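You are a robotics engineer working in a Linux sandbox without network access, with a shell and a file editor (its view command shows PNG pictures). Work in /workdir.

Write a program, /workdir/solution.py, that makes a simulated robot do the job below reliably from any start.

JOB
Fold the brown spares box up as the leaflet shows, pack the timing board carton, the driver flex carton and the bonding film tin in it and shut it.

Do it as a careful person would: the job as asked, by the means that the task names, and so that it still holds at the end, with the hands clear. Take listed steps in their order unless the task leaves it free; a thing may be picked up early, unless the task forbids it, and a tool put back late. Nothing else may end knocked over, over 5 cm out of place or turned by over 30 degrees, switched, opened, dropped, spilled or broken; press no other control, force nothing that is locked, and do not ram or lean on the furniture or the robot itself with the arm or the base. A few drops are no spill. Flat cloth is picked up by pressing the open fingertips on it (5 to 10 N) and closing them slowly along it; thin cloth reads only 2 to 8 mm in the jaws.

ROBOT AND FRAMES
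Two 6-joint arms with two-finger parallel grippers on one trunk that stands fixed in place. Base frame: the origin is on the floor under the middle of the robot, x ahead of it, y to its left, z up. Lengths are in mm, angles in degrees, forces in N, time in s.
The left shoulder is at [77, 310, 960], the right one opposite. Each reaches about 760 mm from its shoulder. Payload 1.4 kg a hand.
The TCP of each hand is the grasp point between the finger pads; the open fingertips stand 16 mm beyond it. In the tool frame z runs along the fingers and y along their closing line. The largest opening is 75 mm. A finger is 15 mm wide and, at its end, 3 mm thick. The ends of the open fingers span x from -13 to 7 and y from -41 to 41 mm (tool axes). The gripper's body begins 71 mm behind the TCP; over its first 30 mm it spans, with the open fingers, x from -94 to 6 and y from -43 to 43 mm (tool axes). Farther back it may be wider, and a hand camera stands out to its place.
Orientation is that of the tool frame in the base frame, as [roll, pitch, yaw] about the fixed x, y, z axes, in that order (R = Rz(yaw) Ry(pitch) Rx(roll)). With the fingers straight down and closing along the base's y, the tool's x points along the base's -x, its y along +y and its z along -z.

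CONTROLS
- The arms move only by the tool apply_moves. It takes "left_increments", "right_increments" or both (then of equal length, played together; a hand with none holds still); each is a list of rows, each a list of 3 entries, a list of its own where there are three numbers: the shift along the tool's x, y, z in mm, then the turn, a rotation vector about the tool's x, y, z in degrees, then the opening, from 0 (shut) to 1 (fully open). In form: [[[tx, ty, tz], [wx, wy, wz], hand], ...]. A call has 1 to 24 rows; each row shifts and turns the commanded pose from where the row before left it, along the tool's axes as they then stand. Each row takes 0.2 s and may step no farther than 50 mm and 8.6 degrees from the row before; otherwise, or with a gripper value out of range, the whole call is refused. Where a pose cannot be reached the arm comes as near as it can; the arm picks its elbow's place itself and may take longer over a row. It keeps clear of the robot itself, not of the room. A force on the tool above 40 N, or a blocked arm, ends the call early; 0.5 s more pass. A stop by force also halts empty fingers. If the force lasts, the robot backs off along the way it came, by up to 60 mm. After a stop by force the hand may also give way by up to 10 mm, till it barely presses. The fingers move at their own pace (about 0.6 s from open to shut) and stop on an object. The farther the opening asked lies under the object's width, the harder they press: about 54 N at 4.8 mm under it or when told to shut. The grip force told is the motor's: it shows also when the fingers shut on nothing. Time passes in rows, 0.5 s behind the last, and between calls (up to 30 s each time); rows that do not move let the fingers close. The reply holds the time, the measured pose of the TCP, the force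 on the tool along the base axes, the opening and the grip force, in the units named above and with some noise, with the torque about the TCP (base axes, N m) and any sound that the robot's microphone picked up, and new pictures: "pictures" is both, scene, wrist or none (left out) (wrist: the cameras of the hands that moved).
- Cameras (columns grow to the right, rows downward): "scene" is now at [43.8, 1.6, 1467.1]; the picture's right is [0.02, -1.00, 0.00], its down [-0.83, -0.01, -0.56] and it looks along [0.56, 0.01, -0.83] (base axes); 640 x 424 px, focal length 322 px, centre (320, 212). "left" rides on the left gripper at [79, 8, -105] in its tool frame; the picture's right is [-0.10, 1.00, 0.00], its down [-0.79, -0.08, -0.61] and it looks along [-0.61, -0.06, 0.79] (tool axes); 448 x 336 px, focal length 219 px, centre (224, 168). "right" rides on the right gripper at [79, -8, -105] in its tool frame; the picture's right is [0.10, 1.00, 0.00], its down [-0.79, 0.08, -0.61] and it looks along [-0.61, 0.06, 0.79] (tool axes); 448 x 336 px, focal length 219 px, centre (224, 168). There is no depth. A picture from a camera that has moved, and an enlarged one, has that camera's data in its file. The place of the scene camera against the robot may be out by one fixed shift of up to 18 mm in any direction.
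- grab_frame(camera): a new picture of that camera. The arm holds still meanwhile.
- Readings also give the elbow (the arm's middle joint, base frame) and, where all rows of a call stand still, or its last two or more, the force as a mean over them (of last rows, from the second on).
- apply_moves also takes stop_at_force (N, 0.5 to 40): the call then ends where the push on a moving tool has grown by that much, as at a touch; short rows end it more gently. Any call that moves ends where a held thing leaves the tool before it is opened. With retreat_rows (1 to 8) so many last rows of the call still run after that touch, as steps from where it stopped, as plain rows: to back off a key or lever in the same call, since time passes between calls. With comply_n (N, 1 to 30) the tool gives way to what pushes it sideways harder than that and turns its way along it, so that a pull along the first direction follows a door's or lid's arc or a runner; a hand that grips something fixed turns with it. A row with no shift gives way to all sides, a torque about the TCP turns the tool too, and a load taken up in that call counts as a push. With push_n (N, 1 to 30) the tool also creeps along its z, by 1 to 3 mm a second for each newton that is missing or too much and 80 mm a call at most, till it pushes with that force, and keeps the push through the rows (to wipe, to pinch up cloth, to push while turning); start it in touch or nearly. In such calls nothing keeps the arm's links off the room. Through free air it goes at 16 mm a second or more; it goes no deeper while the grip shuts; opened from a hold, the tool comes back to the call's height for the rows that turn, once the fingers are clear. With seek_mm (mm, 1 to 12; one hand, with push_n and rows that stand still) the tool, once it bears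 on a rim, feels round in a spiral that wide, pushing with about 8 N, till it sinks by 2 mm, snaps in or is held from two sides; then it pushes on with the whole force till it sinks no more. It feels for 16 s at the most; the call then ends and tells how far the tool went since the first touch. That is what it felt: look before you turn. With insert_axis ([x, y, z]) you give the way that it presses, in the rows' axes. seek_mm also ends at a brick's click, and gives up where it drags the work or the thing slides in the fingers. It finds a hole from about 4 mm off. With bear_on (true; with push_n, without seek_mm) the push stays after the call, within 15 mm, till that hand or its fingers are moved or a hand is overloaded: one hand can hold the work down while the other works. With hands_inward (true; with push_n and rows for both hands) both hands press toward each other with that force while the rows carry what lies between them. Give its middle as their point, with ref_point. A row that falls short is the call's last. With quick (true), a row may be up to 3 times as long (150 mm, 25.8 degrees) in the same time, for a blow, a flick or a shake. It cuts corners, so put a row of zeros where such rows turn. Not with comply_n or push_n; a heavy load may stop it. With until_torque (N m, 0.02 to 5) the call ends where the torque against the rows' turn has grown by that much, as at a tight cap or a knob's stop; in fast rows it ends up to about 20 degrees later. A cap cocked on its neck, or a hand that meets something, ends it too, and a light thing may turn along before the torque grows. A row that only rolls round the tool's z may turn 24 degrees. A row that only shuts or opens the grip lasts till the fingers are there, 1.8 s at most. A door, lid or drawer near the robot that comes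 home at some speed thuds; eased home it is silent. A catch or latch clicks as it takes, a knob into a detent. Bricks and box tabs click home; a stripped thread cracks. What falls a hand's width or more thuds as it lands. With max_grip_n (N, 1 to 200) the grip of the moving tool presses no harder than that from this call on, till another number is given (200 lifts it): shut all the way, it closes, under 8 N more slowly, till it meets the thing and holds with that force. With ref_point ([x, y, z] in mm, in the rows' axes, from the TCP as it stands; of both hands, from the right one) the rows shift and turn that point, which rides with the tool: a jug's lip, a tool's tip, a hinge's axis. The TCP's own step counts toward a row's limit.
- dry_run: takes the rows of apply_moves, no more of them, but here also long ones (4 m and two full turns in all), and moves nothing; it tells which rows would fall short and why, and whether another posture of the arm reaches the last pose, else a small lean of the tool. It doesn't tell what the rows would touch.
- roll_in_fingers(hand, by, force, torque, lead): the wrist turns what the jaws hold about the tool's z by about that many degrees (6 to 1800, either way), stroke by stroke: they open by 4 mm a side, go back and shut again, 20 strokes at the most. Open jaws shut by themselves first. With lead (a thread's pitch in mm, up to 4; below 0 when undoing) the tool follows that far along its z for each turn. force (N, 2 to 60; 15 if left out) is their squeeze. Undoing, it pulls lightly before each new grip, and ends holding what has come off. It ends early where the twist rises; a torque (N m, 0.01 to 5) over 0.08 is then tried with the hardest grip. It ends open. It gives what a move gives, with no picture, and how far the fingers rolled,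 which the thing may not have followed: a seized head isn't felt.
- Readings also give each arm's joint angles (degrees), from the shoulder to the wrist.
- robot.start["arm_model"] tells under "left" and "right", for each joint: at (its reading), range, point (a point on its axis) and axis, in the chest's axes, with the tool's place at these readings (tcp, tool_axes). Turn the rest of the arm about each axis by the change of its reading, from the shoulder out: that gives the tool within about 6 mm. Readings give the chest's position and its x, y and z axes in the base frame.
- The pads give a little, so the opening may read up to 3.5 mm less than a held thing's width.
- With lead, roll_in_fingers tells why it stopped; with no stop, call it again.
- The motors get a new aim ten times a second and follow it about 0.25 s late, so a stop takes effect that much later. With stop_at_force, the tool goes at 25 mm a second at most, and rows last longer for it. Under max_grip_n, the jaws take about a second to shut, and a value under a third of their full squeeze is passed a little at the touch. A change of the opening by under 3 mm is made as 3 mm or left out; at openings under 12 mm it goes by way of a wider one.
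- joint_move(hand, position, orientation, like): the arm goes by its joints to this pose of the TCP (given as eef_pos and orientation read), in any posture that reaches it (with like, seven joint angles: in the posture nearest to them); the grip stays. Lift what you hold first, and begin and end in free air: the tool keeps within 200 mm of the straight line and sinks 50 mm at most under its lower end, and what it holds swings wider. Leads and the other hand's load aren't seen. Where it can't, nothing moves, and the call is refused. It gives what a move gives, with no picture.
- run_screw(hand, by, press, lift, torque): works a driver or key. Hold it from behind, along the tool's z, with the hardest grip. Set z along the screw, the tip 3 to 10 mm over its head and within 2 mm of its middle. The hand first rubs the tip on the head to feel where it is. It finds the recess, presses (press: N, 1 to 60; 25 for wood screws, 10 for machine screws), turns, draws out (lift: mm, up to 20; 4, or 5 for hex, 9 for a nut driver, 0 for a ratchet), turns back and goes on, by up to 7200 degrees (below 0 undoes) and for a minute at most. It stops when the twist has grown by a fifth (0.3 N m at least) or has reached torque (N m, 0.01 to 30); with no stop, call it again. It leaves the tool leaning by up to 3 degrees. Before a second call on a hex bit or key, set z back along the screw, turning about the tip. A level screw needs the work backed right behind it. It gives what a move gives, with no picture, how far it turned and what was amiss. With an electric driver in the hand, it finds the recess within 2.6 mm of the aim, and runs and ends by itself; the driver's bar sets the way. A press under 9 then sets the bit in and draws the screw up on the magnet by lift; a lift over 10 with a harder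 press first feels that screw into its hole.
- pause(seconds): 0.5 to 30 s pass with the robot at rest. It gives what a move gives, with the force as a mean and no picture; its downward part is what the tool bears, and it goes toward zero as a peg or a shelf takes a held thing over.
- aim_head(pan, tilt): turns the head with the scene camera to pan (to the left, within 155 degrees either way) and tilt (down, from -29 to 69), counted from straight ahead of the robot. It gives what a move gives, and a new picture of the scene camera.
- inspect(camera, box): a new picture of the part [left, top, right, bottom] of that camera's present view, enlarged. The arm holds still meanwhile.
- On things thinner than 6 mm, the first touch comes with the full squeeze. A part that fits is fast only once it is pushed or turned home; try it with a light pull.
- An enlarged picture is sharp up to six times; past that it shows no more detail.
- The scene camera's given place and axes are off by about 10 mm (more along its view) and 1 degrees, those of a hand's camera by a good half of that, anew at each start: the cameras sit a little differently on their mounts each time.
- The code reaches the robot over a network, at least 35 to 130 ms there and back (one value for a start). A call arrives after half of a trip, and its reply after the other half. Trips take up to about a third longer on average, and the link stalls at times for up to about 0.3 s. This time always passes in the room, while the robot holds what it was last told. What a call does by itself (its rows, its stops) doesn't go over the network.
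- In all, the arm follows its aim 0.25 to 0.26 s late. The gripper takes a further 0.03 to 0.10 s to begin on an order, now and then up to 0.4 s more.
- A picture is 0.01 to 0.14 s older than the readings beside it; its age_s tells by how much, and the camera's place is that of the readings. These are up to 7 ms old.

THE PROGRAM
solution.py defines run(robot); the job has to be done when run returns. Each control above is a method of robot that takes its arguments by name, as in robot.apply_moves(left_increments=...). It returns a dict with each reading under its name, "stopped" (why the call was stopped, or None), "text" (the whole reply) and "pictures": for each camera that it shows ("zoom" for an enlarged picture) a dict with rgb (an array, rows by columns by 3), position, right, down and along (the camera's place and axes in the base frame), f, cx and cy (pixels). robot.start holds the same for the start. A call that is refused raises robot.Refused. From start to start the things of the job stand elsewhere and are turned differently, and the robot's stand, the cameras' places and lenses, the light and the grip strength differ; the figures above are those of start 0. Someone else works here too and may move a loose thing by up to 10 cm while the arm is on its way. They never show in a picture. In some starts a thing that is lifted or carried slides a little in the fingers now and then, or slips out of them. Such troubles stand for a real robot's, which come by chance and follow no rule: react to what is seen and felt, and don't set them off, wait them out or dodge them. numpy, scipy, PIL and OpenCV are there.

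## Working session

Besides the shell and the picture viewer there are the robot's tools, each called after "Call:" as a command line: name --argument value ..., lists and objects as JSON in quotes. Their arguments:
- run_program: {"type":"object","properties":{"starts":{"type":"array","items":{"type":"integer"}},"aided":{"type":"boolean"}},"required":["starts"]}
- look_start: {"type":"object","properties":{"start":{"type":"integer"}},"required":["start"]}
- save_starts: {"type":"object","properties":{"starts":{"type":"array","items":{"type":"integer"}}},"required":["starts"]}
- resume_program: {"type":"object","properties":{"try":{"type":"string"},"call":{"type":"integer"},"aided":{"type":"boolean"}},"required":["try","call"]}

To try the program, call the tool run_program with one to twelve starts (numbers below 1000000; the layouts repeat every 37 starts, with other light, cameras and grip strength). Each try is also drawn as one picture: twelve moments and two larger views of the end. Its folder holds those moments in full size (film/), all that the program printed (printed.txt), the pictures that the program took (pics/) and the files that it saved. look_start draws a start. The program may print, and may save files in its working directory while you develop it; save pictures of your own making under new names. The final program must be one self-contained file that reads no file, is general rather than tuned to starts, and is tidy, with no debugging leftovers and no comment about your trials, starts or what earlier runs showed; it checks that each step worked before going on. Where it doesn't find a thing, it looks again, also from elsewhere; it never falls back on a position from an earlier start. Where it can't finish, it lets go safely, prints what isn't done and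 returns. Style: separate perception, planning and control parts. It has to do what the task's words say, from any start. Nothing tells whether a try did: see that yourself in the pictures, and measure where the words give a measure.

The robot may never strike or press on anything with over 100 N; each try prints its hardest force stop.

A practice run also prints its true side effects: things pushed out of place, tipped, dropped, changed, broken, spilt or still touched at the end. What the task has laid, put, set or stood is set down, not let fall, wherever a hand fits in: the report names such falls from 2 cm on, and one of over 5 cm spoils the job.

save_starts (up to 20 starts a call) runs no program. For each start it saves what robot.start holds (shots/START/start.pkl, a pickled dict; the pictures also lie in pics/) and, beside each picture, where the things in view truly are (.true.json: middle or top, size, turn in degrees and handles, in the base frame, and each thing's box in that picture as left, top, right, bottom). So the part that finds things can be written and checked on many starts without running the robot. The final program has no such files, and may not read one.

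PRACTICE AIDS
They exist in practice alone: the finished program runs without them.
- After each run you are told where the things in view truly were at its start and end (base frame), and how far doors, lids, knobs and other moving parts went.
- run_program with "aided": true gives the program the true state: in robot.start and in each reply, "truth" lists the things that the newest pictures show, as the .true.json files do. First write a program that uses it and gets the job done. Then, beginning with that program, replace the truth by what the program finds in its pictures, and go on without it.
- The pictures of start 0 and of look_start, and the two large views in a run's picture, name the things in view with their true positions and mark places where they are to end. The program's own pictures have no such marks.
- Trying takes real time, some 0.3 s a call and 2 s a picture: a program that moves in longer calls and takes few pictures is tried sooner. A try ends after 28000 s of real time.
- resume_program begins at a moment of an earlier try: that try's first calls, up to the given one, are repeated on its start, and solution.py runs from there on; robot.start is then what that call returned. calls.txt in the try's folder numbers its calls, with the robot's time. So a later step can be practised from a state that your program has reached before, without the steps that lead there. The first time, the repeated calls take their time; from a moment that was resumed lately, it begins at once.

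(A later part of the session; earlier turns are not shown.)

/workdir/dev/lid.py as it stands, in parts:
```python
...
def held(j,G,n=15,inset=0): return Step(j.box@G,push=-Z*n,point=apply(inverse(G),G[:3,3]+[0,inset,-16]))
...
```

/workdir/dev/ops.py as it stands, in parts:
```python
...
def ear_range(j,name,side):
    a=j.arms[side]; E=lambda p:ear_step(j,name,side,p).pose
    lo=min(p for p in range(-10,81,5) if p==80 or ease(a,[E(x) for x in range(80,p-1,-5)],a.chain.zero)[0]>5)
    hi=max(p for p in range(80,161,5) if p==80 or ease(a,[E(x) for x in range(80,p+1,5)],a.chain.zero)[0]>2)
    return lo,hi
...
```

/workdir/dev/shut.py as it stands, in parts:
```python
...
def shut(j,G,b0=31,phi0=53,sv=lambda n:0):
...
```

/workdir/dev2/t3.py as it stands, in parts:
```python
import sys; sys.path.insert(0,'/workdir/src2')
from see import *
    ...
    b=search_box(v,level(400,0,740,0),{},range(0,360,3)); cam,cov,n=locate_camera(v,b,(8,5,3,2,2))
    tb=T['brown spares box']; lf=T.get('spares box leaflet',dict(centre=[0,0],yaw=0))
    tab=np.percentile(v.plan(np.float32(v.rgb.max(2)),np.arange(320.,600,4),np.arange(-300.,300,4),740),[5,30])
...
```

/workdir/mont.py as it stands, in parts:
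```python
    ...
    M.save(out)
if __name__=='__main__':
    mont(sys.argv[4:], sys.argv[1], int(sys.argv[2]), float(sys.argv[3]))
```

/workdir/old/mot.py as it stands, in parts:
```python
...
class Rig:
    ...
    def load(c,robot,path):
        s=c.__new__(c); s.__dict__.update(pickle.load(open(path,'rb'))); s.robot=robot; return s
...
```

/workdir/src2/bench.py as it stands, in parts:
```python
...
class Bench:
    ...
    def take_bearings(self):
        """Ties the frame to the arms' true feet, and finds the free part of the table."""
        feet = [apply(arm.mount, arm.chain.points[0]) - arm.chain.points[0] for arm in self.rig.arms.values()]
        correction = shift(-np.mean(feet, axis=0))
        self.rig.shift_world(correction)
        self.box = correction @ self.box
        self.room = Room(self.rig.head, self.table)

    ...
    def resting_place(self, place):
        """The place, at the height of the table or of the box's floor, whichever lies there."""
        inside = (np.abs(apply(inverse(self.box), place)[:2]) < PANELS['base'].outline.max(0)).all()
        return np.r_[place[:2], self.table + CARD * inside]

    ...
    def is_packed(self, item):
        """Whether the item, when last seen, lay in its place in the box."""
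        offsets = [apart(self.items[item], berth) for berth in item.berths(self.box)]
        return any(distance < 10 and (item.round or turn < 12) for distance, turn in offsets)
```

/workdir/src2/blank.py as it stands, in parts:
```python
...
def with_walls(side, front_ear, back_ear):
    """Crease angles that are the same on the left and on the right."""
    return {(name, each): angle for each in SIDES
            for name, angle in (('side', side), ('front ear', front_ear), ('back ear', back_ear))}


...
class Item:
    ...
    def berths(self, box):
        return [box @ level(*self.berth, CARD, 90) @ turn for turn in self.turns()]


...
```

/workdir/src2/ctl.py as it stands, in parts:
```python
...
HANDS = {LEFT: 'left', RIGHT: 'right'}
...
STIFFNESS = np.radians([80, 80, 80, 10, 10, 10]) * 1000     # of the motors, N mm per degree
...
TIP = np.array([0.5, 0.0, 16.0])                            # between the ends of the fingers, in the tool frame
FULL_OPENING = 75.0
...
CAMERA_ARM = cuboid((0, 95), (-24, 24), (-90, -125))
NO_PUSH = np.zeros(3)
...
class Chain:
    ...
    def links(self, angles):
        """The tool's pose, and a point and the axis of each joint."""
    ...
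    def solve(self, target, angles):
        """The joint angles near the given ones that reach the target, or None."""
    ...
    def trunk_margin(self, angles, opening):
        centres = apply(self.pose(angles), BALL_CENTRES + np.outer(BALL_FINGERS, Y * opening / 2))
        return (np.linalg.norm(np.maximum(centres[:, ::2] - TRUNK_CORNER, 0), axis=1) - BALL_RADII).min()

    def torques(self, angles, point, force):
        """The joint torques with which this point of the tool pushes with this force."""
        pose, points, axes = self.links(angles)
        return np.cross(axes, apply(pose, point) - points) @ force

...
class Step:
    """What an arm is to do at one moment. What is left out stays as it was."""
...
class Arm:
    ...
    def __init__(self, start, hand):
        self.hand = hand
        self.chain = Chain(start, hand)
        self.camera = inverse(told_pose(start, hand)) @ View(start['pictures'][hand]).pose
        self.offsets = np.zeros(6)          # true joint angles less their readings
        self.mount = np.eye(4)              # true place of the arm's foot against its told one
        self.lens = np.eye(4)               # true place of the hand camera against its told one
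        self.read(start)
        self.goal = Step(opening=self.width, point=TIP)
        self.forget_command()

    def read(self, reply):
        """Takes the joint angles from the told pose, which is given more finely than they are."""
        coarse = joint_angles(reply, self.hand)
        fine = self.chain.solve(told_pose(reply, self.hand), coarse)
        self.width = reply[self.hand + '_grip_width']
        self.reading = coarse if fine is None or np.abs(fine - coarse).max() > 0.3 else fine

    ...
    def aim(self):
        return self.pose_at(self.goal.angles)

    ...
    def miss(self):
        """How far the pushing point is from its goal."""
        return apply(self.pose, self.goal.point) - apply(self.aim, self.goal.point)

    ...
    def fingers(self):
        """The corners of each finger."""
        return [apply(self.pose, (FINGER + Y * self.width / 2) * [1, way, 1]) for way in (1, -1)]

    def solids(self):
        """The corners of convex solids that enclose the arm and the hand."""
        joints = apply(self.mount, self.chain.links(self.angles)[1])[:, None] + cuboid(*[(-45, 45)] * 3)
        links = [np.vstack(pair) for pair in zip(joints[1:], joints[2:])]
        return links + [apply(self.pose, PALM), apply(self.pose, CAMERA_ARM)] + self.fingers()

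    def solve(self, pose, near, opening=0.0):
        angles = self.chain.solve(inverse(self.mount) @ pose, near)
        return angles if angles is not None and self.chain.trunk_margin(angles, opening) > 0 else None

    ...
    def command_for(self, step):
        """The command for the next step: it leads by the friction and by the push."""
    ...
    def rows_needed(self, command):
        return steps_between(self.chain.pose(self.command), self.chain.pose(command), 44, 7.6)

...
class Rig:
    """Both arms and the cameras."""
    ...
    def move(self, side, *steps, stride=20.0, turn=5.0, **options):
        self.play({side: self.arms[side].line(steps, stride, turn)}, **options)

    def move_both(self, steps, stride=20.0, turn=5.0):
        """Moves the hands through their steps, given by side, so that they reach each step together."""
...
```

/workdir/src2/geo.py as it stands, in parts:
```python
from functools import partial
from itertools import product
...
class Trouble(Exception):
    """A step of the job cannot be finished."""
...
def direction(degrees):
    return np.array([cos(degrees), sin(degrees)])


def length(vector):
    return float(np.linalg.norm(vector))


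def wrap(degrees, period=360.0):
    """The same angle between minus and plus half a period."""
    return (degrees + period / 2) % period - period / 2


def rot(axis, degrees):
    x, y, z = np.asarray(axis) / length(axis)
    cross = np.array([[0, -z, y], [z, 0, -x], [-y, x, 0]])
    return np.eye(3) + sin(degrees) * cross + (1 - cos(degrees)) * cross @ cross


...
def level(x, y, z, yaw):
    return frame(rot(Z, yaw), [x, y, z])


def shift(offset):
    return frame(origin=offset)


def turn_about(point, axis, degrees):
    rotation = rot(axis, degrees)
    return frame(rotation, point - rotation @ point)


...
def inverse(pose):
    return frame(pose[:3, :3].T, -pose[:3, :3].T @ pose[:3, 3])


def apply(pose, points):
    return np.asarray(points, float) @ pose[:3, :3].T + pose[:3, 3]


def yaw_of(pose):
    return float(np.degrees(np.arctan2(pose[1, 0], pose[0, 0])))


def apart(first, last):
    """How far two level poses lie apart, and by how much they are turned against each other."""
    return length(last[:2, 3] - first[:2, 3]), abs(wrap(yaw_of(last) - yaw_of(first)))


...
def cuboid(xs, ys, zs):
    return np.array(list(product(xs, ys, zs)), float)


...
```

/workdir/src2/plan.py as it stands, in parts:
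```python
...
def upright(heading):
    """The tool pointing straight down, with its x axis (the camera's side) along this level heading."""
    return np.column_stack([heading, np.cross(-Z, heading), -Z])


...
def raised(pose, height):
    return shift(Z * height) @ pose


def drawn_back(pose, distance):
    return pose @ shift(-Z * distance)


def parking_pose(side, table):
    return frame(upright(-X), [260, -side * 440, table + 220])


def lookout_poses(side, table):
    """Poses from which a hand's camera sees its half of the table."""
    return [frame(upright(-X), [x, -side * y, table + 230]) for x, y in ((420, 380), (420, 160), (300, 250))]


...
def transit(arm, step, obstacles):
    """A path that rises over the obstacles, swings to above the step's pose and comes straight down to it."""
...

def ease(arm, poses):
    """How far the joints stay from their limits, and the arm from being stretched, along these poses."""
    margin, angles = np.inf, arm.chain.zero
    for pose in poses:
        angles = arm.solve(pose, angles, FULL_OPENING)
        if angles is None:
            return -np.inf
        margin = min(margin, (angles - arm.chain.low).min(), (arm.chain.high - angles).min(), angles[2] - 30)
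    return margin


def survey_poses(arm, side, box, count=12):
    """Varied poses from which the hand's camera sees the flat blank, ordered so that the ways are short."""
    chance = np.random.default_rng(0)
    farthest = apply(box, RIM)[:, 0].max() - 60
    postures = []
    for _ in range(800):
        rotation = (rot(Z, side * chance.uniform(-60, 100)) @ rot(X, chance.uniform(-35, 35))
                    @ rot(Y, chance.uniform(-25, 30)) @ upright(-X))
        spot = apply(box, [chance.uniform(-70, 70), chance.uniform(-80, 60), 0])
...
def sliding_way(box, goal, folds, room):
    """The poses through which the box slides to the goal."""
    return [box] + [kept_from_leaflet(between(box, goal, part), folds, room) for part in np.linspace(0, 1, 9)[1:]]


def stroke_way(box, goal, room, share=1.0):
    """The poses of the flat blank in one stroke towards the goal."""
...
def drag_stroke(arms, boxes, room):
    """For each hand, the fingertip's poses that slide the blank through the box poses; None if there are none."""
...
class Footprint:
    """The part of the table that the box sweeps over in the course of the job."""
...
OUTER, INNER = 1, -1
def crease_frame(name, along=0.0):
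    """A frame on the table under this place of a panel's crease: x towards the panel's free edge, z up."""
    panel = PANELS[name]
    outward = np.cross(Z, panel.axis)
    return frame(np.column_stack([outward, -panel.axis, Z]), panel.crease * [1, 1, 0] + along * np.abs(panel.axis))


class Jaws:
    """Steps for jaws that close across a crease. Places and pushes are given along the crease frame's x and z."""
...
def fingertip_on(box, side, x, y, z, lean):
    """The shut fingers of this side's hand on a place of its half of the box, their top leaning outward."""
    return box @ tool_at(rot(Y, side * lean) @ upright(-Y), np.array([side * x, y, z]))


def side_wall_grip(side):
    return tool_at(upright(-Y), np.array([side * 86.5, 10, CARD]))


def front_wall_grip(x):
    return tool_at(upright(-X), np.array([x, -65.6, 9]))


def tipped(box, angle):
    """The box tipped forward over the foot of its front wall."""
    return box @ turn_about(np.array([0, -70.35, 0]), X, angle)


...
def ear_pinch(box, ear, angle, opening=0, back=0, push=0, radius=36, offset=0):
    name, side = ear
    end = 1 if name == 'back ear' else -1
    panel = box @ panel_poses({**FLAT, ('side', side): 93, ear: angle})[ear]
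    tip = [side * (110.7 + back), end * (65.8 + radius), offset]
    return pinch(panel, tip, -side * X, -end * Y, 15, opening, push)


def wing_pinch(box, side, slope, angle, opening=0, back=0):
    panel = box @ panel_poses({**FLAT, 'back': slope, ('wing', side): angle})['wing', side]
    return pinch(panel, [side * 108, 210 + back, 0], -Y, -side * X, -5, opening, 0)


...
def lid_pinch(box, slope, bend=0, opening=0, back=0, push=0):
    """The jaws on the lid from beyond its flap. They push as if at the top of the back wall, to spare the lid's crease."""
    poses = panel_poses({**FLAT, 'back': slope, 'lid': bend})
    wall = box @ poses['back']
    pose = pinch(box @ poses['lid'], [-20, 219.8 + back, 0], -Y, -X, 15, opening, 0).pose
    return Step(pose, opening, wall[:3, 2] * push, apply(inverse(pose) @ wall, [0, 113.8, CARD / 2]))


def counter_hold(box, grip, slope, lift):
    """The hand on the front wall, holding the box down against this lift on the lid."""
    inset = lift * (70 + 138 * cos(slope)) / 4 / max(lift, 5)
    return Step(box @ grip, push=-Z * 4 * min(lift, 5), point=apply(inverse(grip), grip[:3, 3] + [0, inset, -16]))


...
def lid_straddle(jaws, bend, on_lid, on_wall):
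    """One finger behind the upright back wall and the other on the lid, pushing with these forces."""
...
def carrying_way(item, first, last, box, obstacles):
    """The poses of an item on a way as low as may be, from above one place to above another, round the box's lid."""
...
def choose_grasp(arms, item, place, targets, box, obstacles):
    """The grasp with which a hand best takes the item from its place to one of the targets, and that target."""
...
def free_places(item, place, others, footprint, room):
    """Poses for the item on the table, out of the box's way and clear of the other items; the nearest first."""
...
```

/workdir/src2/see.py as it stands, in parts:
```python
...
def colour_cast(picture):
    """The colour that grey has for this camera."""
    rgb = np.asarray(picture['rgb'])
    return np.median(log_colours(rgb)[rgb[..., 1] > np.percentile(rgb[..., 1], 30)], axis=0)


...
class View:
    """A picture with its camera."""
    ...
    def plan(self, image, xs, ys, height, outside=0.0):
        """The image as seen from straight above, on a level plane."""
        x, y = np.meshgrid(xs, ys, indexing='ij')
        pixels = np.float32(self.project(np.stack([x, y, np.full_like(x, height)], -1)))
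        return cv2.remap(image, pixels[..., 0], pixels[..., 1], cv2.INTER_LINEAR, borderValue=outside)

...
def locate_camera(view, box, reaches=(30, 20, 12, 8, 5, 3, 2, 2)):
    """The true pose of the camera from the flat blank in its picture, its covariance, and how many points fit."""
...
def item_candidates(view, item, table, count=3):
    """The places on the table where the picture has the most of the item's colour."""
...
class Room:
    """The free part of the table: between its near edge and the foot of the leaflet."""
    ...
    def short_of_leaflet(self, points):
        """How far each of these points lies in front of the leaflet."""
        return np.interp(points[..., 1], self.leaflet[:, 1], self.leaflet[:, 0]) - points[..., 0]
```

```bash
cd /workdir/src2; python3 - <<'E'
def sub(f,a,b):
    s=open(f).read(); assert s.count(a)==1,(f,a); open(f,'w').write(s.replace(a,b))
s=open('plan.py').read(); i=s.index('def ease('); k=s.index('def survey_poses')
s=s[:i]+'''def margins(arm, poses):
    """How far the joints have stayed from their limits, and the arm from being stretched, up to each of these poses."""
    found, angles = np.full(len(poses), -np.inf), arm.chain.zero
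    for k, pose in enumerate(poses):
        angles = arm.solve(pose, angles, FULL_OPENING)
        if angles is None:
            break
        found[k] = min((angles - arm.chain.low).min(), (arm.chain.high - angles).min(), angles[2] - 30)
    return np.minimum.accumulate(found)


def ease(arm, poses):
    return margins(arm, poses)[-1]


'''+s[k:]
open('plan.py','w').write(s)
sub('plan.py','''def wing_pinch(''','''def ear_range(arm, box, ear):
    """The least and the greatest angle to which the hand can turn an ear."""
    def farthest(angles, margin):
        return angles[max(1, (margins(arm, [ear_pinch(box, ear, angle).pose for angle in angles]) > margin).sum()) - 1]
    return farthest(range(80, -11, -5), 5), farthest(range(80, 161, 5), 2)


def wing_pinch(''')
sub('plan.py','''def tipped(''','''def box_under(pose, grip, table):
    """The level pose of the box that a hand in this pose holds with this grip."""
    yaw = yaw_of(pose @ inverse(grip))
    return level(*(pose[:3, 3] - rot(Z, yaw) @ grip[:3, 3])[:2], table, yaw)


def tipped(''')
sub('geo.py','from functools','from contextlib import suppress\nfrom functools')
E
cat > job.py <<'E'
from plan import *

# =============================================================================
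# The job: moves that all its steps share
# =============================================================================

FRONT_WALL = 8.7    # its thickness once it is rolled


class Hands:
    def __init__(self, robot):
        self.rig = Rig(robot)
        self.arms = self.rig.arms
        self.bench = Bench(self.rig)
        self.holder = None      # the side whose hand holds a wall of the box
        self.grip = None        # that hand's pose in the box's frame

    def go(self, steps):
        """Takes hands through free air to their steps, given by side."""
        obstacles = self.bench.obstacles()
        self.rig.play({side: transit(self.arms[side], step, obstacles) for side, step in steps.items()})

    def approach(self, steps):
        """As go, towards the box while it lies loose."""
        self.go(steps)
        if self.bench.box_has_moved():
            raise Trouble('the box has been moved')

    def is_parked(self, side):
        return length((self.arms[side].aim - parking_pose(side, self.bench.table))[:3, 3]) < 40

    def park(self, *sides):
        steps = {side: Step(parking_pose(side, self.bench.table), point=TIP) for side in sides if not self.is_parked(side)}
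        if steps:
            self.go(steps)

    def look(self, *free):
        """Clears the view, finds the box and measures these creases."""
        self.park(*SIDES)
        try:
            self.bench.find_box(*free)
        except Trouble:
            self.bench.find_box(*free, turn=180)

    def press_on(self, side, pose, push):
        self.rig.move(side, Step(drawn_back(pose, 6), 0, point=TIP), stride=15)
        self.rig.move(side, Step(raised(pose, -3)), Step(pose, push=push), stride=4)

    def let_up(self, side, pose, distance=70):
        self.rig.move(side, Step(push=-8 * Z), Step(raised(pose, -2), push=NO_PUSH), Step(raised(pose, 4)),
                      Step(drawn_back(pose, distance)), stride=25)

    def take_wall(self, side, grip, thickness, force):
        pose = self.bench.box @ grip
        self.approach({side: Step(raised(pose, 57), thickness + 30, point=TIP)})
        self.rig.move(side, Step(raised(pose, 42), thickness + 20))
        self.rig.settle(side, within=2.5)
        self.rig.move(side, Step(pose), stride=15)
        self.rig.grip(side, force, thickness, 'the wall')
        self.holder, self.grip = side, grip

    def leave_wall(self):
        side, self.holder = self.holder, None
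        pose = self.bench.box @ self.grip
        self.rig.move(side, Step(pose, push=NO_PUSH, point=TIP), Step(opening=self.arms[side].width + 18), Step(), Step(),
                      Step(raised(pose, 58)))

    def follow_holder(self):
        self.bench.box = box_under(self.arms[self.holder].pose, self.grip, self.bench.table)

    def station(self, name):
        return station(name, self.bench.folds, self.bench.room, self.bench.table)

    def is_at(self, name, distance=8, turn=3):
        return np.all(np.less(apart(self.bench.box, self.station(name)), (distance, turn)))

    def carry(self, name, *free):
        """Slides the box by the wall that is held to a station, and sees how it then lies in the hand."""
        bench, side = self.bench, self.holder
        way = sliding_way(bench.box, self.station(name), bench.folds, bench.room)
        self.rig.move(side, *[Step(raised(box, 2) @ self.grip, push=NO_PUSH) for box in way], stride=14)
        self.rig.settle(side)
        self.follow_holder()
        bench.find_box(*free)
        distance, turn = apart(bench.box, box_under(self.arms[side].pose, self.grip, bench.table))
        if distance > 10 or turn > 4:
            self.holder = None
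            raise Trouble('the box has slid in the fingers')
        self.grip = inverse(bench.box) @ box_under(self.arms[side].aim, self.grip, bench.table) @ self.grip

    def back_off(self):
        """Stops pushing, sets the box level, lets go and draws back."""
        for side in sorted(SIDES, key=lambda side: side == self.holder):
            arm = self.arms[side]
            with suppress(Trouble):
                if side == self.holder:
                    self.follow_holder()
                    self.leave_wall()
                elif not self.is_parked(side):
                    self.rig.move(side, Step(push=NO_PUSH), Step(opening=min(arm.width + 14, FULL_OPENING)), Step(), Step())
                    self.rig.move(side, Step(drawn_back(arm.aim, 60)), stride=15)


# =============================================================================
# The job: getting ready
# =============================================================================

def find_blank(hands):
    hands.go({side: Step(parking_pose(side, hands.bench.table)) for side in SIDES})
    for side in SIDES:
        hands.rig.synchronise(side)
    hands.bench.find_blank()
    hands.look()


def calibrate(hands, side):
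    """Learns an arm's errors from pictures of the flat blank that its hand takes in varied postures."""
    arm, box, sightings = hands.arms[side], hands.bench.box, []
    for pose in survey_poses(arm, side, box):
        hands.go({side: Step(pose, FULL_OPENING)})
        camera, covariance, fitting = locate_camera(hands.rig.hand_view(side), box)
        if fitting > 90:
            sightings.append((arm.reading, arm.command, camera, covariance))
            if len(sightings) in (1, 3):
                arm.calibrate(sightings)
    hands.look()
    if len(sightings) < 7 or np.any(np.greater(apart(box, hands.bench.box), (2, 0.7))):
        raise Trouble('the blank was not seen often enough in one place')
    if arm.calibrate(sightings) > 1.5:
        raise Trouble('the pictures of the blank do not agree')


def draw_into_place(hands):
    """Slides the flat blank, stroke by stroke, to where its sides are folded."""
    bench = hands.bench
    for _ in range(9):
        if hands.is_at('sides', 10, 4):
            return
        make_way(hands)
        ways = [stroke_way(bench.box, hands.station('sides'), bench.room, share) for share in (1, 0.6, 0.3)]
        strokes = ((way, drag_stroke(hands.arms, way, bench.room)) for way in ways)
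        way, stroke = next((each for each in strokes if each[1]), (None, None))
        if stroke is None:
            raise Trouble('the blank lies out of reach')
        drag(hands, stroke)
        bench.box = way[-1]
        hands.look()
    raise Trouble('the blank does not follow the fingers')


def drag(hands, stroke):
    hands.approach({side: Step(raised(poses[0], 25), 0, point=TIP) for side, poses in stroke.items()})
    steps = {}
    for side, poses in stroke.items():
        steps[side] = [Step(raised(poses[0], 5)), Step(poses[0], push=-7 * Z)]
        for first, last in zip(poses, poses[1:]):
            way = last[:3, 3] - first[:3, 3]
            steps[side].append(Step(last, push=7 * (0.45 * way / max(length(way), 1.0) - Z)))
        steps[side] += [Step(push=-2 * Z), Step(raised(poses[-1], 20), push=NO_PUSH)]
    hands.rig.move_both(steps, stride=12)


# =============================================================================
# The job: folding the tray
# =============================================================================

def fold_side(hands, side):
    """Folds a side over while the other hand holds the base down."""
    rig, bench, name = hands.rig, hands.bench, ('side', side)
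    if bench.folds[name] > 52:
        return
    jaws = Jaws(bench.box @ crease_frame(name), -side)
    outer, _, inner = jaws.fingers()
    hold = fingertip_on(bench.box, -side, 45, 0, CARD, 30)
    flat = bench.folds[name] < 15
    hands.approach({side: inner(-24, 20, -4, 75) if flat else outer(62, 12, -30, 60),
                    -side: Step(shift(55 * Z - 70 * jaws.outward) @ hold, 0)})
    if flat:
        prise_side(hands, side, jaws)
    rig.move_both({side: [outer(55, 4, -30, 42)], -side: [Step(raised(hold, 12))]})
    hands.press_on(-side, hold, 3 * jaws.outward - 20 * Z)
    rig.move(side, outer(53, -1, -30, 42), outer(42, -1, -30, 42, (-6, 0)), stride=5)
    rig.move(side, outer(36, 8, -30, 42, (-6, 1)), outer(23, 20, -8, 42, (-6, 0)), stride=5)
    rig.move(side, outer(0, 25, 3, 42, (-5, 0)), outer(-22, 20, -3, 42, (-7, -3)), stride=8)
    rig.move(side, outer(12, 30, -5, 42), outer(30, 60, -10, 42), stride=10)
    hands.let_up(-side, hold)
    bench.folds[name] = 68
    hands.look(name)
    if bench.folds[name] <= 52:
        raise Trouble('the side has not stayed up')


def prise_side(hands, side, jaws):
    """Lifts a side's edge off the table: one finger presses the base, the other bites on the edge, the hand rocks."""
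    rig = hands.rig
    outer, _, inner = jaws.fingers()
    rig.move(side, inner(-24, 9, -4, 75))
    rig.settle(side, within=2)
    rig.move(side, inner(-24, 0, -4, 75), inner(-24, CARD, -4, 75, (0, -14)), stride=4)
    rig.move(side, inner(-24, CARD, -4, 69, (0, -14), 55), max_grip_n=6)
    width = hands.arms[side].width
    rig.move(side, inner(-24, CARD, -3, width, (-3, -21), width - 18), max_grip_n=14)
    rig.move(side, inner(-24, CARD, 24, width - 6, (-3, -21), width - 18), turn=6)
    rig.move(side, inner(-24, CARD, 22, 75, (0, -12)), inner(-24, CARD + 6, 10, 75), outer(57, 8, -30, 60), turn=6)


def set_sides(hands):
    """Bends both sides far over and holds them there, so that they spring back no farther than upright."""
    rig, bench = hands.rig, hands.bench
    names = [('side', side) for side in SIDES]
    jaws = {side: Jaws(bench.box @ crease_frame(('side', side)), -side) for side in SIDES}

    def step(side, x, z, push=(0, 0)):
        return jaws[side].step(0, x, z, -15, 0, push)

    def heights():
        return np.array([jaws[side].place(hands.arms[side].pose)[1] for side in SIDES])

    hands.approach({side: step(side, 42, 60) for side in SIDES})
    rig.move_both({side: [step(side, 38, 32)] for side in SIDES})
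    rig.settle(*SIDES, within=2)
    rig.move_both({side: [step(side, 22, 32, (-1, 0)), step(side, 4, 33, (-4, 0)), step(side, -20, 27, (-7, -3))]
                   for side in SIDES}, stride=8)
    first, forces, end = heights(), np.full(2, 13.0), rig.clock + 18
    while rig.clock < end:
        rig.move_both({side: [step(side, -22, 24, (-6, -force)), Step(), Step(), Step()] for side, force in zip(SIDES, forces)})
        sunk = first - heights()
        forces = np.clip(forces + 1.5 * (sunk < 3.5) - 4 * (sunk > 4.2), 4, 20)
    rig.move_both({side: [step(side, -18, 27, (-4, -2)), step(side, 14, 34), step(side, 26, 65)] for side in SIDES}, stride=10)
    bench.folds.update(with_walls(88, -13, -13))
    hands.look(*names)
    if min(bench.folds[name] for name in names) < 78:
        raise Trouble('the sides do not stand upright')


def fold_ears(hands, side):
    """Folds both ears of a side in, while the other hand holds the lid down."""
    bench = hands.bench
    if not hands.is_at('sides', 12, 4):
        make_way(hands)
        hands.take_wall(LEFT, side_wall_grip(LEFT), CARD, 25)
        hands.carry('sides')
        hands.leave_wall()
    hold = fingertip_on(bench.box, -side, 72, 150, CARD, 30)
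    hands.approach({-side: Step(drawn_back(hold, 65), 0)})
    hands.press_on(-side, hold, -12 * Z)
    for ear in (('back ear', side), ('front ear', side)):
        if bench.folds[ear] < 80:
            fold_ear(hands, side, ear)
    hands.let_up(-side, hold)
    hands.look()


def fold_ear(hands, side, ear):
    rig, folds = hands.rig, hands.bench.folds
    at = partial(ear_pinch, hands.bench.box, ear)
    least, most = ear_range(hands.arms[side], hands.bench.box, ear)
    first = max(least, folds[ear])
    offset = -35 * np.tan(np.radians(first - folds[ear]))
    hands.go({side: at(first, 46, back=35, radius=30, offset=offset)})
    rig.move(side, at(first, 46, radius=30, offset=offset), stride=10)
    rig.move(side, at(first, 24, radius=33), at(first, 12), stride=8, max_grip_n=25)
    rig.grip(side, 25, CARD, 'the ear')
    folds[ear] = max(first, 20)
    rig.move(side, *[at(angle, push=1) for angle in np.linspace(first, most, 22)[1:]], turn=7.5)
    folds[ear] = 60
    rig.check_grip(side, CARD, 'the ear')
    rig.wait(12)
    rig.move(side, *[at(angle) for angle in np.linspace(most, 87, 11)[1:]], turn=7.5)
    rig.move(side, at(87, 18), Step(), at(87, 18, back=45), stride=12)
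    folds[ear] = TRAY[ear]


def fold_front(hands):
    """Raises the front wall, rolls its inner half over the ears and presses the tabs into their slots."""
    bench = hands.bench
    if bench.folds['front'] > 80:
        return
    make_way(hands)
    hands.take_wall(LEFT, side_wall_grip(LEFT), CARD, 25)
    hands.carry('front')
    if bench.folds['top'] + bench.folds['inner'] < 65:
        raise_front(hands)
        roll_front(hands)
    else:
        catch_front(hands)
    bench.folds.update(front=50, top=45, inner=45)
    if latch_front(hands):
        bench.folds.update(front=90, top=90, inner=90)
        hands.look()
    else:
        raise Trouble('the tabs have not clicked home')


def front_jaws(hands):
    return Jaws(hands.bench.box @ crease_frame('front', 20), -1, -15)


def raise_front(hands):
    """The left hand lifts the box a little, so that the right fingers get under the front wall and push it upright."""
    rig, box, grip, jaws = hands.rig, hands.bench.box, hands.grip, front_jaws(hands)
    middle, out = jaws.fingers()[1], jaws.outward
    hands.go({RIGHT: middle(115, 40, -22, 0)})
    if hands.bench.folds['front'] < 20:
        lifted = box @ turn_about(279 * Y, X, -4.5) @ turn_about(-86.5 * X, Y, -6) @ raised(grip, -8)
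        rig.move_both({LEFT: [Step(lifted)], RIGHT: [middle(111, 2, -22, 0)]}, stride=10)
        rig.settle(RIGHT, within=2)
        rig.move_both({LEFT: [Step(push=out), Step(push=5 * out)],
                       RIGHT: [middle(87, 2, -22, 0, (-1, 0)), middle(86, 2, -22, 0, (-6, 0))]}, stride=8)
    rig.move_both({LEFT: [Step(box @ raised(grip, -6), push=5 * out - 4 * Z), Step(box @ raised(grip, -8), push=4 * out - 20 * Z)],
                   RIGHT: [middle(86, 5, -22, 0, (-6, 3)), middle(85, 10, -22, 0, (-6, 4))]}, stride=5)
    rig.move(RIGHT, middle(71, 36, -22, 0, (-5, 2)), stride=6)
    rig.move(RIGHT, middle(50, 64, -12, 0, (-3, 0)), middle(13, 78, -8, 0, (-3, 0)), stride=8)
    hands.follow_holder()


def roll_front(hands):
    """One finger pushes the wall's upper half over, till the open jaws straddle the wall."""
    rig, inner = hands.rig, front_jaws(hands).fingers()[2]
    rig.move(RIGHT, *[inner(10 - width / 5, 73, width / 20 - 8, width, (-3, 0)) for width in np.linspace(0, 54, 9)[1:]], stride=8)
    rig.move(RIGHT, inner(-8, 75, -3, 54, (-7, 0)), stride=8)
    for step in (inner(-20, 69, 0, 54, (-7, -5)), inner(-31, 55, -5, 54, (-5, -9)), inner(-33, 49, -15, 54, (-4, -9))):
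        rig.move(RIGHT, step, stride=6)


def catch_front(hands):
    """Straddles a front wall that has been rolled before and has sprung open."""
    rig, jaws = hands.rig, front_jaws(hands)
    outer = jaws.fingers()[0]
    hands.go({RIGHT: outer(58, 33, -35, 75)})
    rig.move(LEFT, Step(hands.bench.box @ raised(hands.grip, -8), push=4 * jaws.outward - 20 * Z))
    rig.move(RIGHT, outer(25, 33, -35, 75, (-4, 0)), outer(2, 33, -35, 75, (-6, 0)), stride=8)
    hands.follow_holder()
    outer = front_jaws(hands).fingers()[0]
    rig.move(RIGHT, *[outer(2, 34, -35, width, (-6, 0)) for width in (65, 55, 45)])


def latch_front(hands):
    """Squeezes the rolled wall and presses on its top; tells whether its tabs were heard to click."""
    rig, arm, jaws = hands.rig, hands.arms[RIGHT], front_jaws(hands)
    _, middle, inner = jaws.fingers()
    rig.move(RIGHT, inner(-33, 49, -15, 40, (-3, -9), 26), Step(), max_grip_n=4)
    rig.move(RIGHT, inner(-32, 44, -15, 38, (-3, -12), 20), stride=3)
    rig.move(RIGHT, inner(-24, 32, -8, 28, (-2, -6), 10), stride=4)
    clicks = rig.clicks
    for _ in range(3):
        squeeze_front(hands, middle)
        if hands.holder:
            hands.leave_wall()
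        x = jaws.place(arm.pose)[0]
        top = fingertip_on(hands.bench.box, LEFT, 62, -69 - x, CARD + 46, 22)
        rig.move(LEFT, Step(drawn_back(top, 25), 0), stride=15)
        rig.move(LEFT, Step(drawn_back(top, 8)))
        rig.settle(LEFT)
        rig.move(LEFT, Step(raised(top, -2)), Step(push=13 * (top[:3, 2] - Z)), Step(), stride=3)
        rig.move(RIGHT, middle(x, 15, 0, 0), middle(x, 15, 0, 30), Step(), Step())
        hands.let_up(LEFT, top, 12)
        if rig.clicks > clicks:
            break
    rig.move_both({LEFT: [Step(drawn_back(top, 70))], RIGHT: [middle(x, 70, 0, 30)]})
    return rig.clicks > clicks


def squeeze_front(hands, middle):
    rig = hands.rig
    for _ in range(3):
        rig.move(RIGHT, middle(-6, 20, 0, 0, (-2, 0), 14), stride=5, max_grip_n=15)
        rig.move(RIGHT, middle(-5, 15, 0, 0, opening=14), stride=5)
        rig.move(RIGHT, Step(opening=0), max_grip_n=40)
        rig.move(RIGHT, Step(), Step())
        if hands.arms[RIGHT].width < FRONT_WALL + 1.3:
            break
        rig.move(RIGHT, Step(opening=22))
    rig.move(RIGHT, middle(-5, 15, 0, 0, (0, -5)), max_grip_n=12)
    rig.check_grip(RIGHT, FRONT_WALL, 'the rolled wall')


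# =============================================================================
# The job: folding the lid
# =============================================================================

WINGS = [('wing', RIGHT), ('wing', LEFT)]


def fold_lid(hands):
    """The right hand holds the front wall; the left raises the back wall and folds the lid's wings and flap in."""
    bench = hands.bench
    make_way(hands)
    hands.take_wall(RIGHT, front_wall_grip(-30), FRONT_WALL, 60)
    hands.carry('lid')
    if bench.folds['back'] < 30:
        raise_back(hands)
    for wing in WINGS:
        if bench.folds[wing] < 72:
            fold_wing(hands, wing[1])
    if bench.folds['flap'] < 38:
        fold_flap(hands)
    hands.park(LEFT)
    hands.carry('front', 'back', 'flap', *WINGS)
    hands.leave_wall()
    if bench.folds['back'] < 25 or bench.folds['flap'] < 38 or min(bench.folds[wing] for wing in WINGS) < 72:
        raise Trouble('the lid has sprung back too far')


def raise_back(hands):
    """Tips the box so that the lid comes off the table, pinches the lid and bends the back wall upright."""
    rig, bench, box, grip = hands.rig, hands.bench, hands.bench.box, hands.grip
    rest = max(bench.folds['back'], 0)
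    tip = max(27 - rest, 0)
    rig.move(RIGHT, *[Step(tipped(box, part * tip) @ raised(grip, 1)) for part in (1 / 3, 2 / 3, 1)])
    hands.go({LEFT: lid_pinch(tipped(box, tip), rest, opening=60, back=80)})
    rig.move(LEFT, lid_pinch(tipped(box, tip), rest, opening=60), stride=15)
    rig.grip(LEFT, 40, CARD, 'the lid')
    way = [(tipped(box, min(tip, angle)), max(rest, slope), lift)
           for angle, slope, lift in ((27, 0, 0), (24, 5, 2), (21, 10, 4), (18, 15, 5), (12, 24, 5), (6, 33, 5), (0, 42, 5))]
    way += [(box, slope, 5 + max(0, slope - 75) / 30) for slope in np.linspace(48, 90, 8)]
    rig.move_both({RIGHT: [counter_hold(pose, grip, slope, lift) for pose, slope, lift in way],
                   LEFT: [lid_pinch(pose, slope, -max(0, slope - 78) / 2, push=lift) for pose, slope, lift in way]})
    rig.wait(5)
    rig.move(LEFT, *[lid_pinch(box, slope, push=(slope - 48) / 10) for slope in np.linspace(80, 48, 5)])
    rig.move_both({LEFT: [lid_pinch(box, 48, opening=30), Step(), lid_pinch(box, 48, opening=40, back=85)],
                   RIGHT: [Step(box @ grip, push=-6 * Z, point=TIP), Step(), Step()]})
    bench.folds['back'] = 45
    bench.find_box('back')
    if bench.folds['back'] < 30:
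        raise Trouble('the back wall has not stayed up')


def fold_wing(hands, side):
    rig, folds = hands.rig, hands.bench.folds
    at = partial(wing_pinch, hands.bench.box, side)
    rest, first = folds['back'], max(folds['wing', side], 0)
    come_to_lid(hands, at(rest, first, 44, back=85))
    rig.move(LEFT, at(rest, first, 44), stride=15)
    rig.grip(LEFT, 25, CARD, 'the wing')
    rig.move(LEFT, *[at(50, angle) for angle in np.linspace(first, 160, 23)[1:]], turn=7.5)
    rig.check_grip(LEFT, CARD, 'the wing')
    rig.wait(10)
    rig.move(LEFT, *[at(50, angle) for angle in np.linspace(160, 90, 11)[1:-1]], at(rest, 90), turn=7.5)
    rig.move(LEFT, at(rest, 90, 18), Step(), at(rest, 90, 18, back=85), stride=18)
    folds['wing', side] = 90


def fold_flap(hands):
    """Lowers the lid while it bends the flap, to stay within the wrist's reach, and then raises it again."""
    rig, folds = hands.rig, hands.bench.folds
    at = partial(flap_pinch, hands.bench.box)
    rest, first = folds['back'], folds['flap']
    come_to_lid(hands, at(rest, first, 50, back=45))
    rig.move(LEFT, at(rest, first, 50), stride=15)
    rig.grip(LEFT, 25, CARD, 'the flap')
    rig.move(LEFT, *[at(max(rest - angle / 2, 12), angle) for angle in np.linspace(first, 108, 16)[1:]], turn=7.5)
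    rig.check_grip(LEFT, CARD, 'the flap')
    rig.move(LEFT, *[at(*pair) for pair in np.linspace((12, 108), (60, 46), 9)[1:]], at(50, 50), at(42, 52))
    rig.move(LEFT, at(42, 52, 20), Step(), at(42, 52, 20, back=40), stride=12)
    folds.update(back=41, flap=52)


def come_to_lid(hands, step):
    if hands.is_parked(LEFT):
        hands.go({LEFT: step})
    else:
        hands.rig.move(LEFT, step, stride=25, turn=7.5)


# =============================================================================
# The job: the items
# =============================================================================

def find_item(hands, item):
    """Finds an item with the scene camera, or else from above with a hand's camera."""
    bench = hands.bench
    if bench.find_item(item):
        return bench.items[item]
    for side in SIDES:
        for pose in lookout_poses(side, bench.table):
            hands.go({side: Step(pose, FULL_OPENING)})
            view = hands.rig.hand_view(side)
            if any(bench.spot_item(view, item, bench.resting_place(place)) for place in item_candidates(view, item, bench.table)):
                hands.park(side)
                return bench.items[item]
        hands.park(side)
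    raise Trouble(f'the {item.name} is nowhere to be seen')


def make_way(hands):
    """Sets aside each item that lies where the box has yet to go."""
    bench = hands.bench
    footprint = Footprint(bench.box, bench.folds, bench.room)
    for item in ITEMS:
        glimpse = item_candidates(hands.rig.head, item, bench.table)[0]
        if item not in bench.items or length(glimpse - bench.items[item][:3, 3]) > 20:
            find_item(hands, item)
    for item in sorted(ITEMS, key=lambda each: -abs(bench.items[each][1, 3])):
        for attempt in range(5):
            if footprint.distance(apply(bench.items[item], item.points)).min() > 22:
                break
            if attempt == 4:
                raise Trouble(f'the {item.name} is in the way')
            others = {other: pose for other, pose in bench.items.items() if other is not item}
            try:
                transfer(hands, item, free_places(item, bench.items[item], others, footprint, bench.room))
            except Trouble as trouble:
                print(f'While setting the {item.name} aside: {trouble}.')
                hands.back_off()
            hands.look()
            find_item(hands, item)


def pack(hands, item):
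    find_item(hands, item)
    if not hands.bench.is_packed(item):
        transfer(hands, item, item.berths(hands.bench.box))
        hands.look()
        find_item(hands, item)
    if not hands.bench.is_packed(item):
        raise Trouble(f'the {item.name} does not lie in its place')


def transfer(hands, item, targets):
    """Takes an item from where it was seen to one of the target poses."""
    bench = hands.bench
    grasp, target = choose_grasp(hands.arms, item, bench.items[item], targets, bench.box, bench.obstacles(but=item))
    place = pick(hands, grasp)
    try:
        set_down(hands, grasp, target)
    except Trouble:
        if hands.arms[grasp.side].width > grasp.width - 6:
            set_down(hands, grasp, place)
        raise


def pick(hands, grasp):
    """Looks at the item once more from just above it, and grips it. Returns its pose."""
    rig, bench, side, item = hands.rig, hands.bench, grasp.side, grasp.item
    place = bench.items[item]
    hands.go({side: grasp.step(place, 50, FULL_OPENING)})
    if not bench.spot_item(rig.hand_view(side), item, place[:3, 3]):
        raise Trouble(f'the {item.name} is no longer there')
    seen = bench.items[item]
    turn = 0 if item.round else wrap(yaw_of(seen) - yaw_of(place), item.symmetry)
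    if apart(place, seen)[0] > 15 or abs(turn) > 15:
        raise Trouble(f'the {item.name} has been moved')
    place = level(*seen[:3, 3], yaw_of(place) + turn)
    rig.move(side, grasp.step(place, 22, grasp.width + grasp.PLAY), Step(), stride=15)
    rig.settle(side)
    rig.move(side, grasp.step(place, 0, grasp.width + grasp.PLAY), stride=8)
    rig.settle(side, within=2)
    rig.grip(side, 18, grasp.width, f'the {item.name}')
    return place


def set_down(hands, grasp, target):
    """Carries the item that is held to the target and lets go of it once it rests there."""
    rig, bench, side, item = hands.rig, hands.bench, grasp.side, grasp.item
    arm = hands.arms[side]
    now = box_under(arm.aim, grasp.pose, bench.table)
    way = carrying_way(item, now, target, bench.box, bench.obstacles(but=item))
    rig.move(side, *[grasp.step(pose) for pose in way], stride=14)
    rig.check_grip(side, grasp.width, f'the {item.name}')
    rig.move(side, grasp.step(target, 24), stride=12)
    rig.settle(side)
    rig.move(side, grasp.step(target, 4), grasp.step(target, -1, push=2), stride=7)
    if arm.miss[2] > 9:
        raise Trouble(f'the {item.name} has met something')
    rig.move(side, grasp.step(target, 0, grasp.width + grasp.PLAY - 2), Step(), Step())
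    bench.items[item] = target
    rig.move(side, grasp.step(target, 58, grasp.width + grasp.PLAY - 2), stride=15)


# =============================================================================
# The job: shutting the box
# =============================================================================

def shut_box(hands):
    bench = hands.bench
    if bench.folds['back'] + bench.folds['lid'] < 160:
        hands.take_wall(RIGHT, front_wall_grip(0), FRONT_WALL, 60)
        hands.carry('shut', 'back', 'lid', 'flap')
        swing_lid_over(hands)
        tuck_flap(hands)
    else:
        hands.approach({RIGHT: lid_jaws(hands)[1].step(0, -9, 80, -20, 8)})
    press_lid(hands)
    bench.folds.update(SHUT)
    hands.look('lid')
    if bench.folds['lid'] < 86:
        raise Trouble('the lid is not down')


def lid_jaws(hands):
    """The left jaws across the back wall and the right ones across the front wall."""
    return Jaws(hands.bench.box @ crease_frame('back'), 1, 12), Jaws(hands.bench.box @ crease_frame('front'), -1)


def swing_lid_over(hands):
    """The left fingers push the back wall upright and the lid over, till the flap hangs above the front wall."""
    rig, folds = hands.rig, hands.bench.folds
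    back, front = lid_jaws(hands)
    behind, straddle, stop = partial(lid_push, back), partial(lid_straddle, back), front.fingers()[0]
    slope, bend = folds['back'], max(folds['lid'], 0)
    rake, over = max(slope + bend - 22, 10), max(bend, 17)
    last_rake = max(20, over + 3)
    rig.move(LEFT, behind(slope, bend, 60, offset=(125, 130 - bend)), behind(slope, bend, rake + 10, offset=(125, 30)),
             behind(slope, bend, rake, offset=(90, 0)), stride=25, turn=7.5, max_grip_n=25)
    rig.move(LEFT, behind(slope, bend, rake, offset=11 * direction(slope + bend - 70)), stride=15)
    rig.move(LEFT, *[behind(angle, bend, each, 1.5) for angle, each in np.linspace((slope, rake), (90, last_rake), 7)],
             behind(90, (bend + over) / 2, last_rake, 4), behind(90, over, last_rake, 4), stride=12)
    widths = np.linspace(0, straddle(over, 4, 0).opening, 9)[1:]
    rig.move(LEFT, *[behind(90, over, last_rake - 2, 4, opening=width) for width in widths], straddle(over, 4, 0))
    hands.holder = None
    rig.move(RIGHT, stop(1.4, 12, 0, 22, (-3, 0)), Step(), stop(1.4, 36, 0, 22, (-3, 0)), stop(1.4, 36, -55, 26, (-4, 0)), turn=7)
    rig.move_both({LEFT: [straddle(max(angle, over), 4, 0) for angle in (25, 35, 45, 50)],
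                   RIGHT: [stop(1.4, 36, -55, 26, (-force, 0)) for force in (4, 3.5, 2.5, 2)]})
    rig.move(RIGHT, front.step(0, 35, 55, -55, 0), front.step(INNER, 34, 92, -63, 38))
    rig.move(LEFT, straddle(57, 3.5, 0), straddle(64, 3.5, 0))
    folds.update(back=90, lid=64)
    hands.bench.find_box('lid', 'flap', turn=15)


def tuck_flap(hands):
    """The right hand's upper finger bends the flap in and its lower one stops the box, while the lid comes down."""
    rig, bench = hands.rig, hands.bench
    back, front = lid_jaws(hands)
    straddle = partial(lid_straddle, back)

    def tuck(x, z, force=0):
        return front.step(INNER, x, z, -63, 38, (-force, 0))

    rig.move_both({LEFT: [straddle(64, 3, 0)], RIGHT: [tuck(22, 92)]})
    rig.move_both({LEFT: [straddle(64, 3, force) for force in (0, 1, 2, 4)],
                   RIGHT: [tuck(2, 86, 2), tuck(-8, 76, 3), tuck(-16, 68, 4), tuck(-16, 64, 7)]}, stride=6)
    bench.folds['flap'] = 110
    bench.find_box('lid', 'flap', turn=15)
    if bench.folds['flap'] < 85:
        raise Trouble('the flap has slipped off the finger')
    rig.move_both({LEFT: [straddle(70, 5, 4), straddle(76, 8, 4), straddle(79, 8, 4)], RIGHT: [Step()] * 3}, stride=6)
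    rig.move_both({LEFT: [straddle(79, 3, 3), straddle(79, 3, 0)], RIGHT: [tuck(-16, 64, 5), tuck(10, 72)]}, stride=8)
    rig.move_both({LEFT: [straddle(80, 4, 0), Step()],
                   RIGHT: [front.step(0, 10, 95, -25, 0), front.step(0, -9, 80, -20, 8)]}, stride=12)
    bench.folds.update(SHUT)


def press_lid(hands):
    """Presses the lid's front edge down flush with the top of the front wall."""
    back, front = lid_jaws(hands)
    middle = front.fingers()[1]
    hands.rig.move(RIGHT, middle(-9, 47, -20, 8, (0, -3)), middle(-9, 47, -20, 8, (0, -10)), stride=8)
    if not hands.is_parked(LEFT):
        loose = lid_straddle(back, 88, 0, 0)
        hands.rig.move(LEFT, loose, Step(drawn_back(loose.pose, 60)))
    hands.rig.move(RIGHT, middle(-9, 50, -20, 8), middle(20, 100, -35, 8))


# =============================================================================
# The job as a whole
# =============================================================================

TRIES = 4


def job_steps(hands):
    """Each step's name, what does it, and the creases that may stand at any angle if it goes wrong."""
    sides = [('side', side) for side in SIDES]
    steps = [('find the box', find_blank, None)]
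    steps += [(f'calibrate the {HANDS[side]} arm', partial(calibrate, side=side), []) for side in SIDES]
    steps += [('find the free part of the table', lambda hands: hands.bench.take_bearings(), []),
              ('draw the blank into place', draw_into_place, [])]
    steps += [(f'fold the {HANDS[side]} side up', partial(fold_side, side=side), [('side', side)]) for side in SIDES]
    steps += [('set the sides upright', set_sides, sides)]
    steps += [(f'fold the {HANDS[side]} ears in', partial(fold_ears, side=side), []) for side in (RIGHT, LEFT)]
    steps += [('roll the front wall', fold_front, ['front', 'inner']),
              ('fold the back wall and the lid', fold_lid, ['back', 'flap', *WINGS])]
    steps += [(f'pack the {item.name}', partial(pack, item=item), []) for item in ITEMS]
    return steps + [('shut the box', shut_box, ['back', 'lid', 'flap'])]


def attempt(hands, name, step, creases):
    """Tries a step, and after trouble looks and tries again. Tells whether it is done."""
    for earlier in range(TRIES):
        try:
            if earlier and creases is not None:
                hands.look(*creases)
            step(hands)
            return True
        except Trouble as trouble:
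            print(f'While trying to {name}: {trouble}.')
            hands.back_off()
    return False


def run(robot):
    hands = Hands(robot)
    steps = job_steps(hands)
    while steps and attempt(hands, *steps[0]):
        steps.pop(0)
    with suppress(Trouble):
        hands.park(*SIDES)
    print('Not done: ' + ', '.join(name for name, *_ in steps) + '.' if steps else 'The box is folded, packed and shut.')
E
sed -i 's/def job_steps(hands):/def job_steps():/; s/job_steps(hands)/job_steps()/' job.py
python3 - <<'E'
s=open('/workdir/src2/plan.py').read()
s=s.replace("np.array([side * 86.5, 10, CARD]))","np.array([side * 86.5, 10, CARD + 8]))")
open('/workdir/src2/plan.py','w').write(s)
E
cat > ../dev2/fake.py <<'E'
"""Kinematic stand-in: runs job steps with nominal perception; reports margins."""
import sys,pickle,json,glob,time; sys.path.insert(0,'/workdir/src2'); sys.dont_write_bytecode=True
import job,plan; from job import *
np.set_printoptions(precision=1,suppress=True,linewidth=200)
def _segd(a,b,c,d):
    t=np.linspace(0,1,8)[:,None]; P=a+(b-a)*t; Q=c+(d-c)*t
    return np.linalg.norm(P[:,None]-Q[None],axis=2).min()
def _caps(ch,q):
    pose,p,ax=ch.links(q); T=lambda v:apply(pose,v)
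    return [(p[2],p[3],45),(p[3],p[4],55),(p[4],p[5],50),(p[5],T([-44,0,-96]),47),(T([-21,0,-70]),T([0,0,0]),16),(T([79,0,-105]),T([30,0,-120]),18)]
def gap(arms,ql,qr):
    A=_caps(arms[LEFT].chain,ql);B=_caps(arms[RIGHT].chain,qr)
    G=np.array([[_segd(a[0],a[1],b[0],b[1])-a[2]-b[2] for b in B] for a in A])
    return round(G.min()),tuple(map(int,np.unravel_index(G.argmin(),G.shape)))
def who():
    f=sys._getframe(2)
    while f.f_code.co_filename.endswith(('ctl.py','fake.py')) or f.f_code.co_name in('go','approach','park','press_on','let_up'): f=f.f_back
    return f'{f.f_code.co_name}:{f.f_lineno}'
class FakeRig(Rig):
    def play(self,paths,**o):
        for k in range(max(map(len,paths.values()))):
            n=1
            for side,path in paths.items():
                a=self.arms[side]; st=path[min(k,len(path)-1)]; c=a.command_for(st); n=max(n,a.rows_needed(c)); a.command=c
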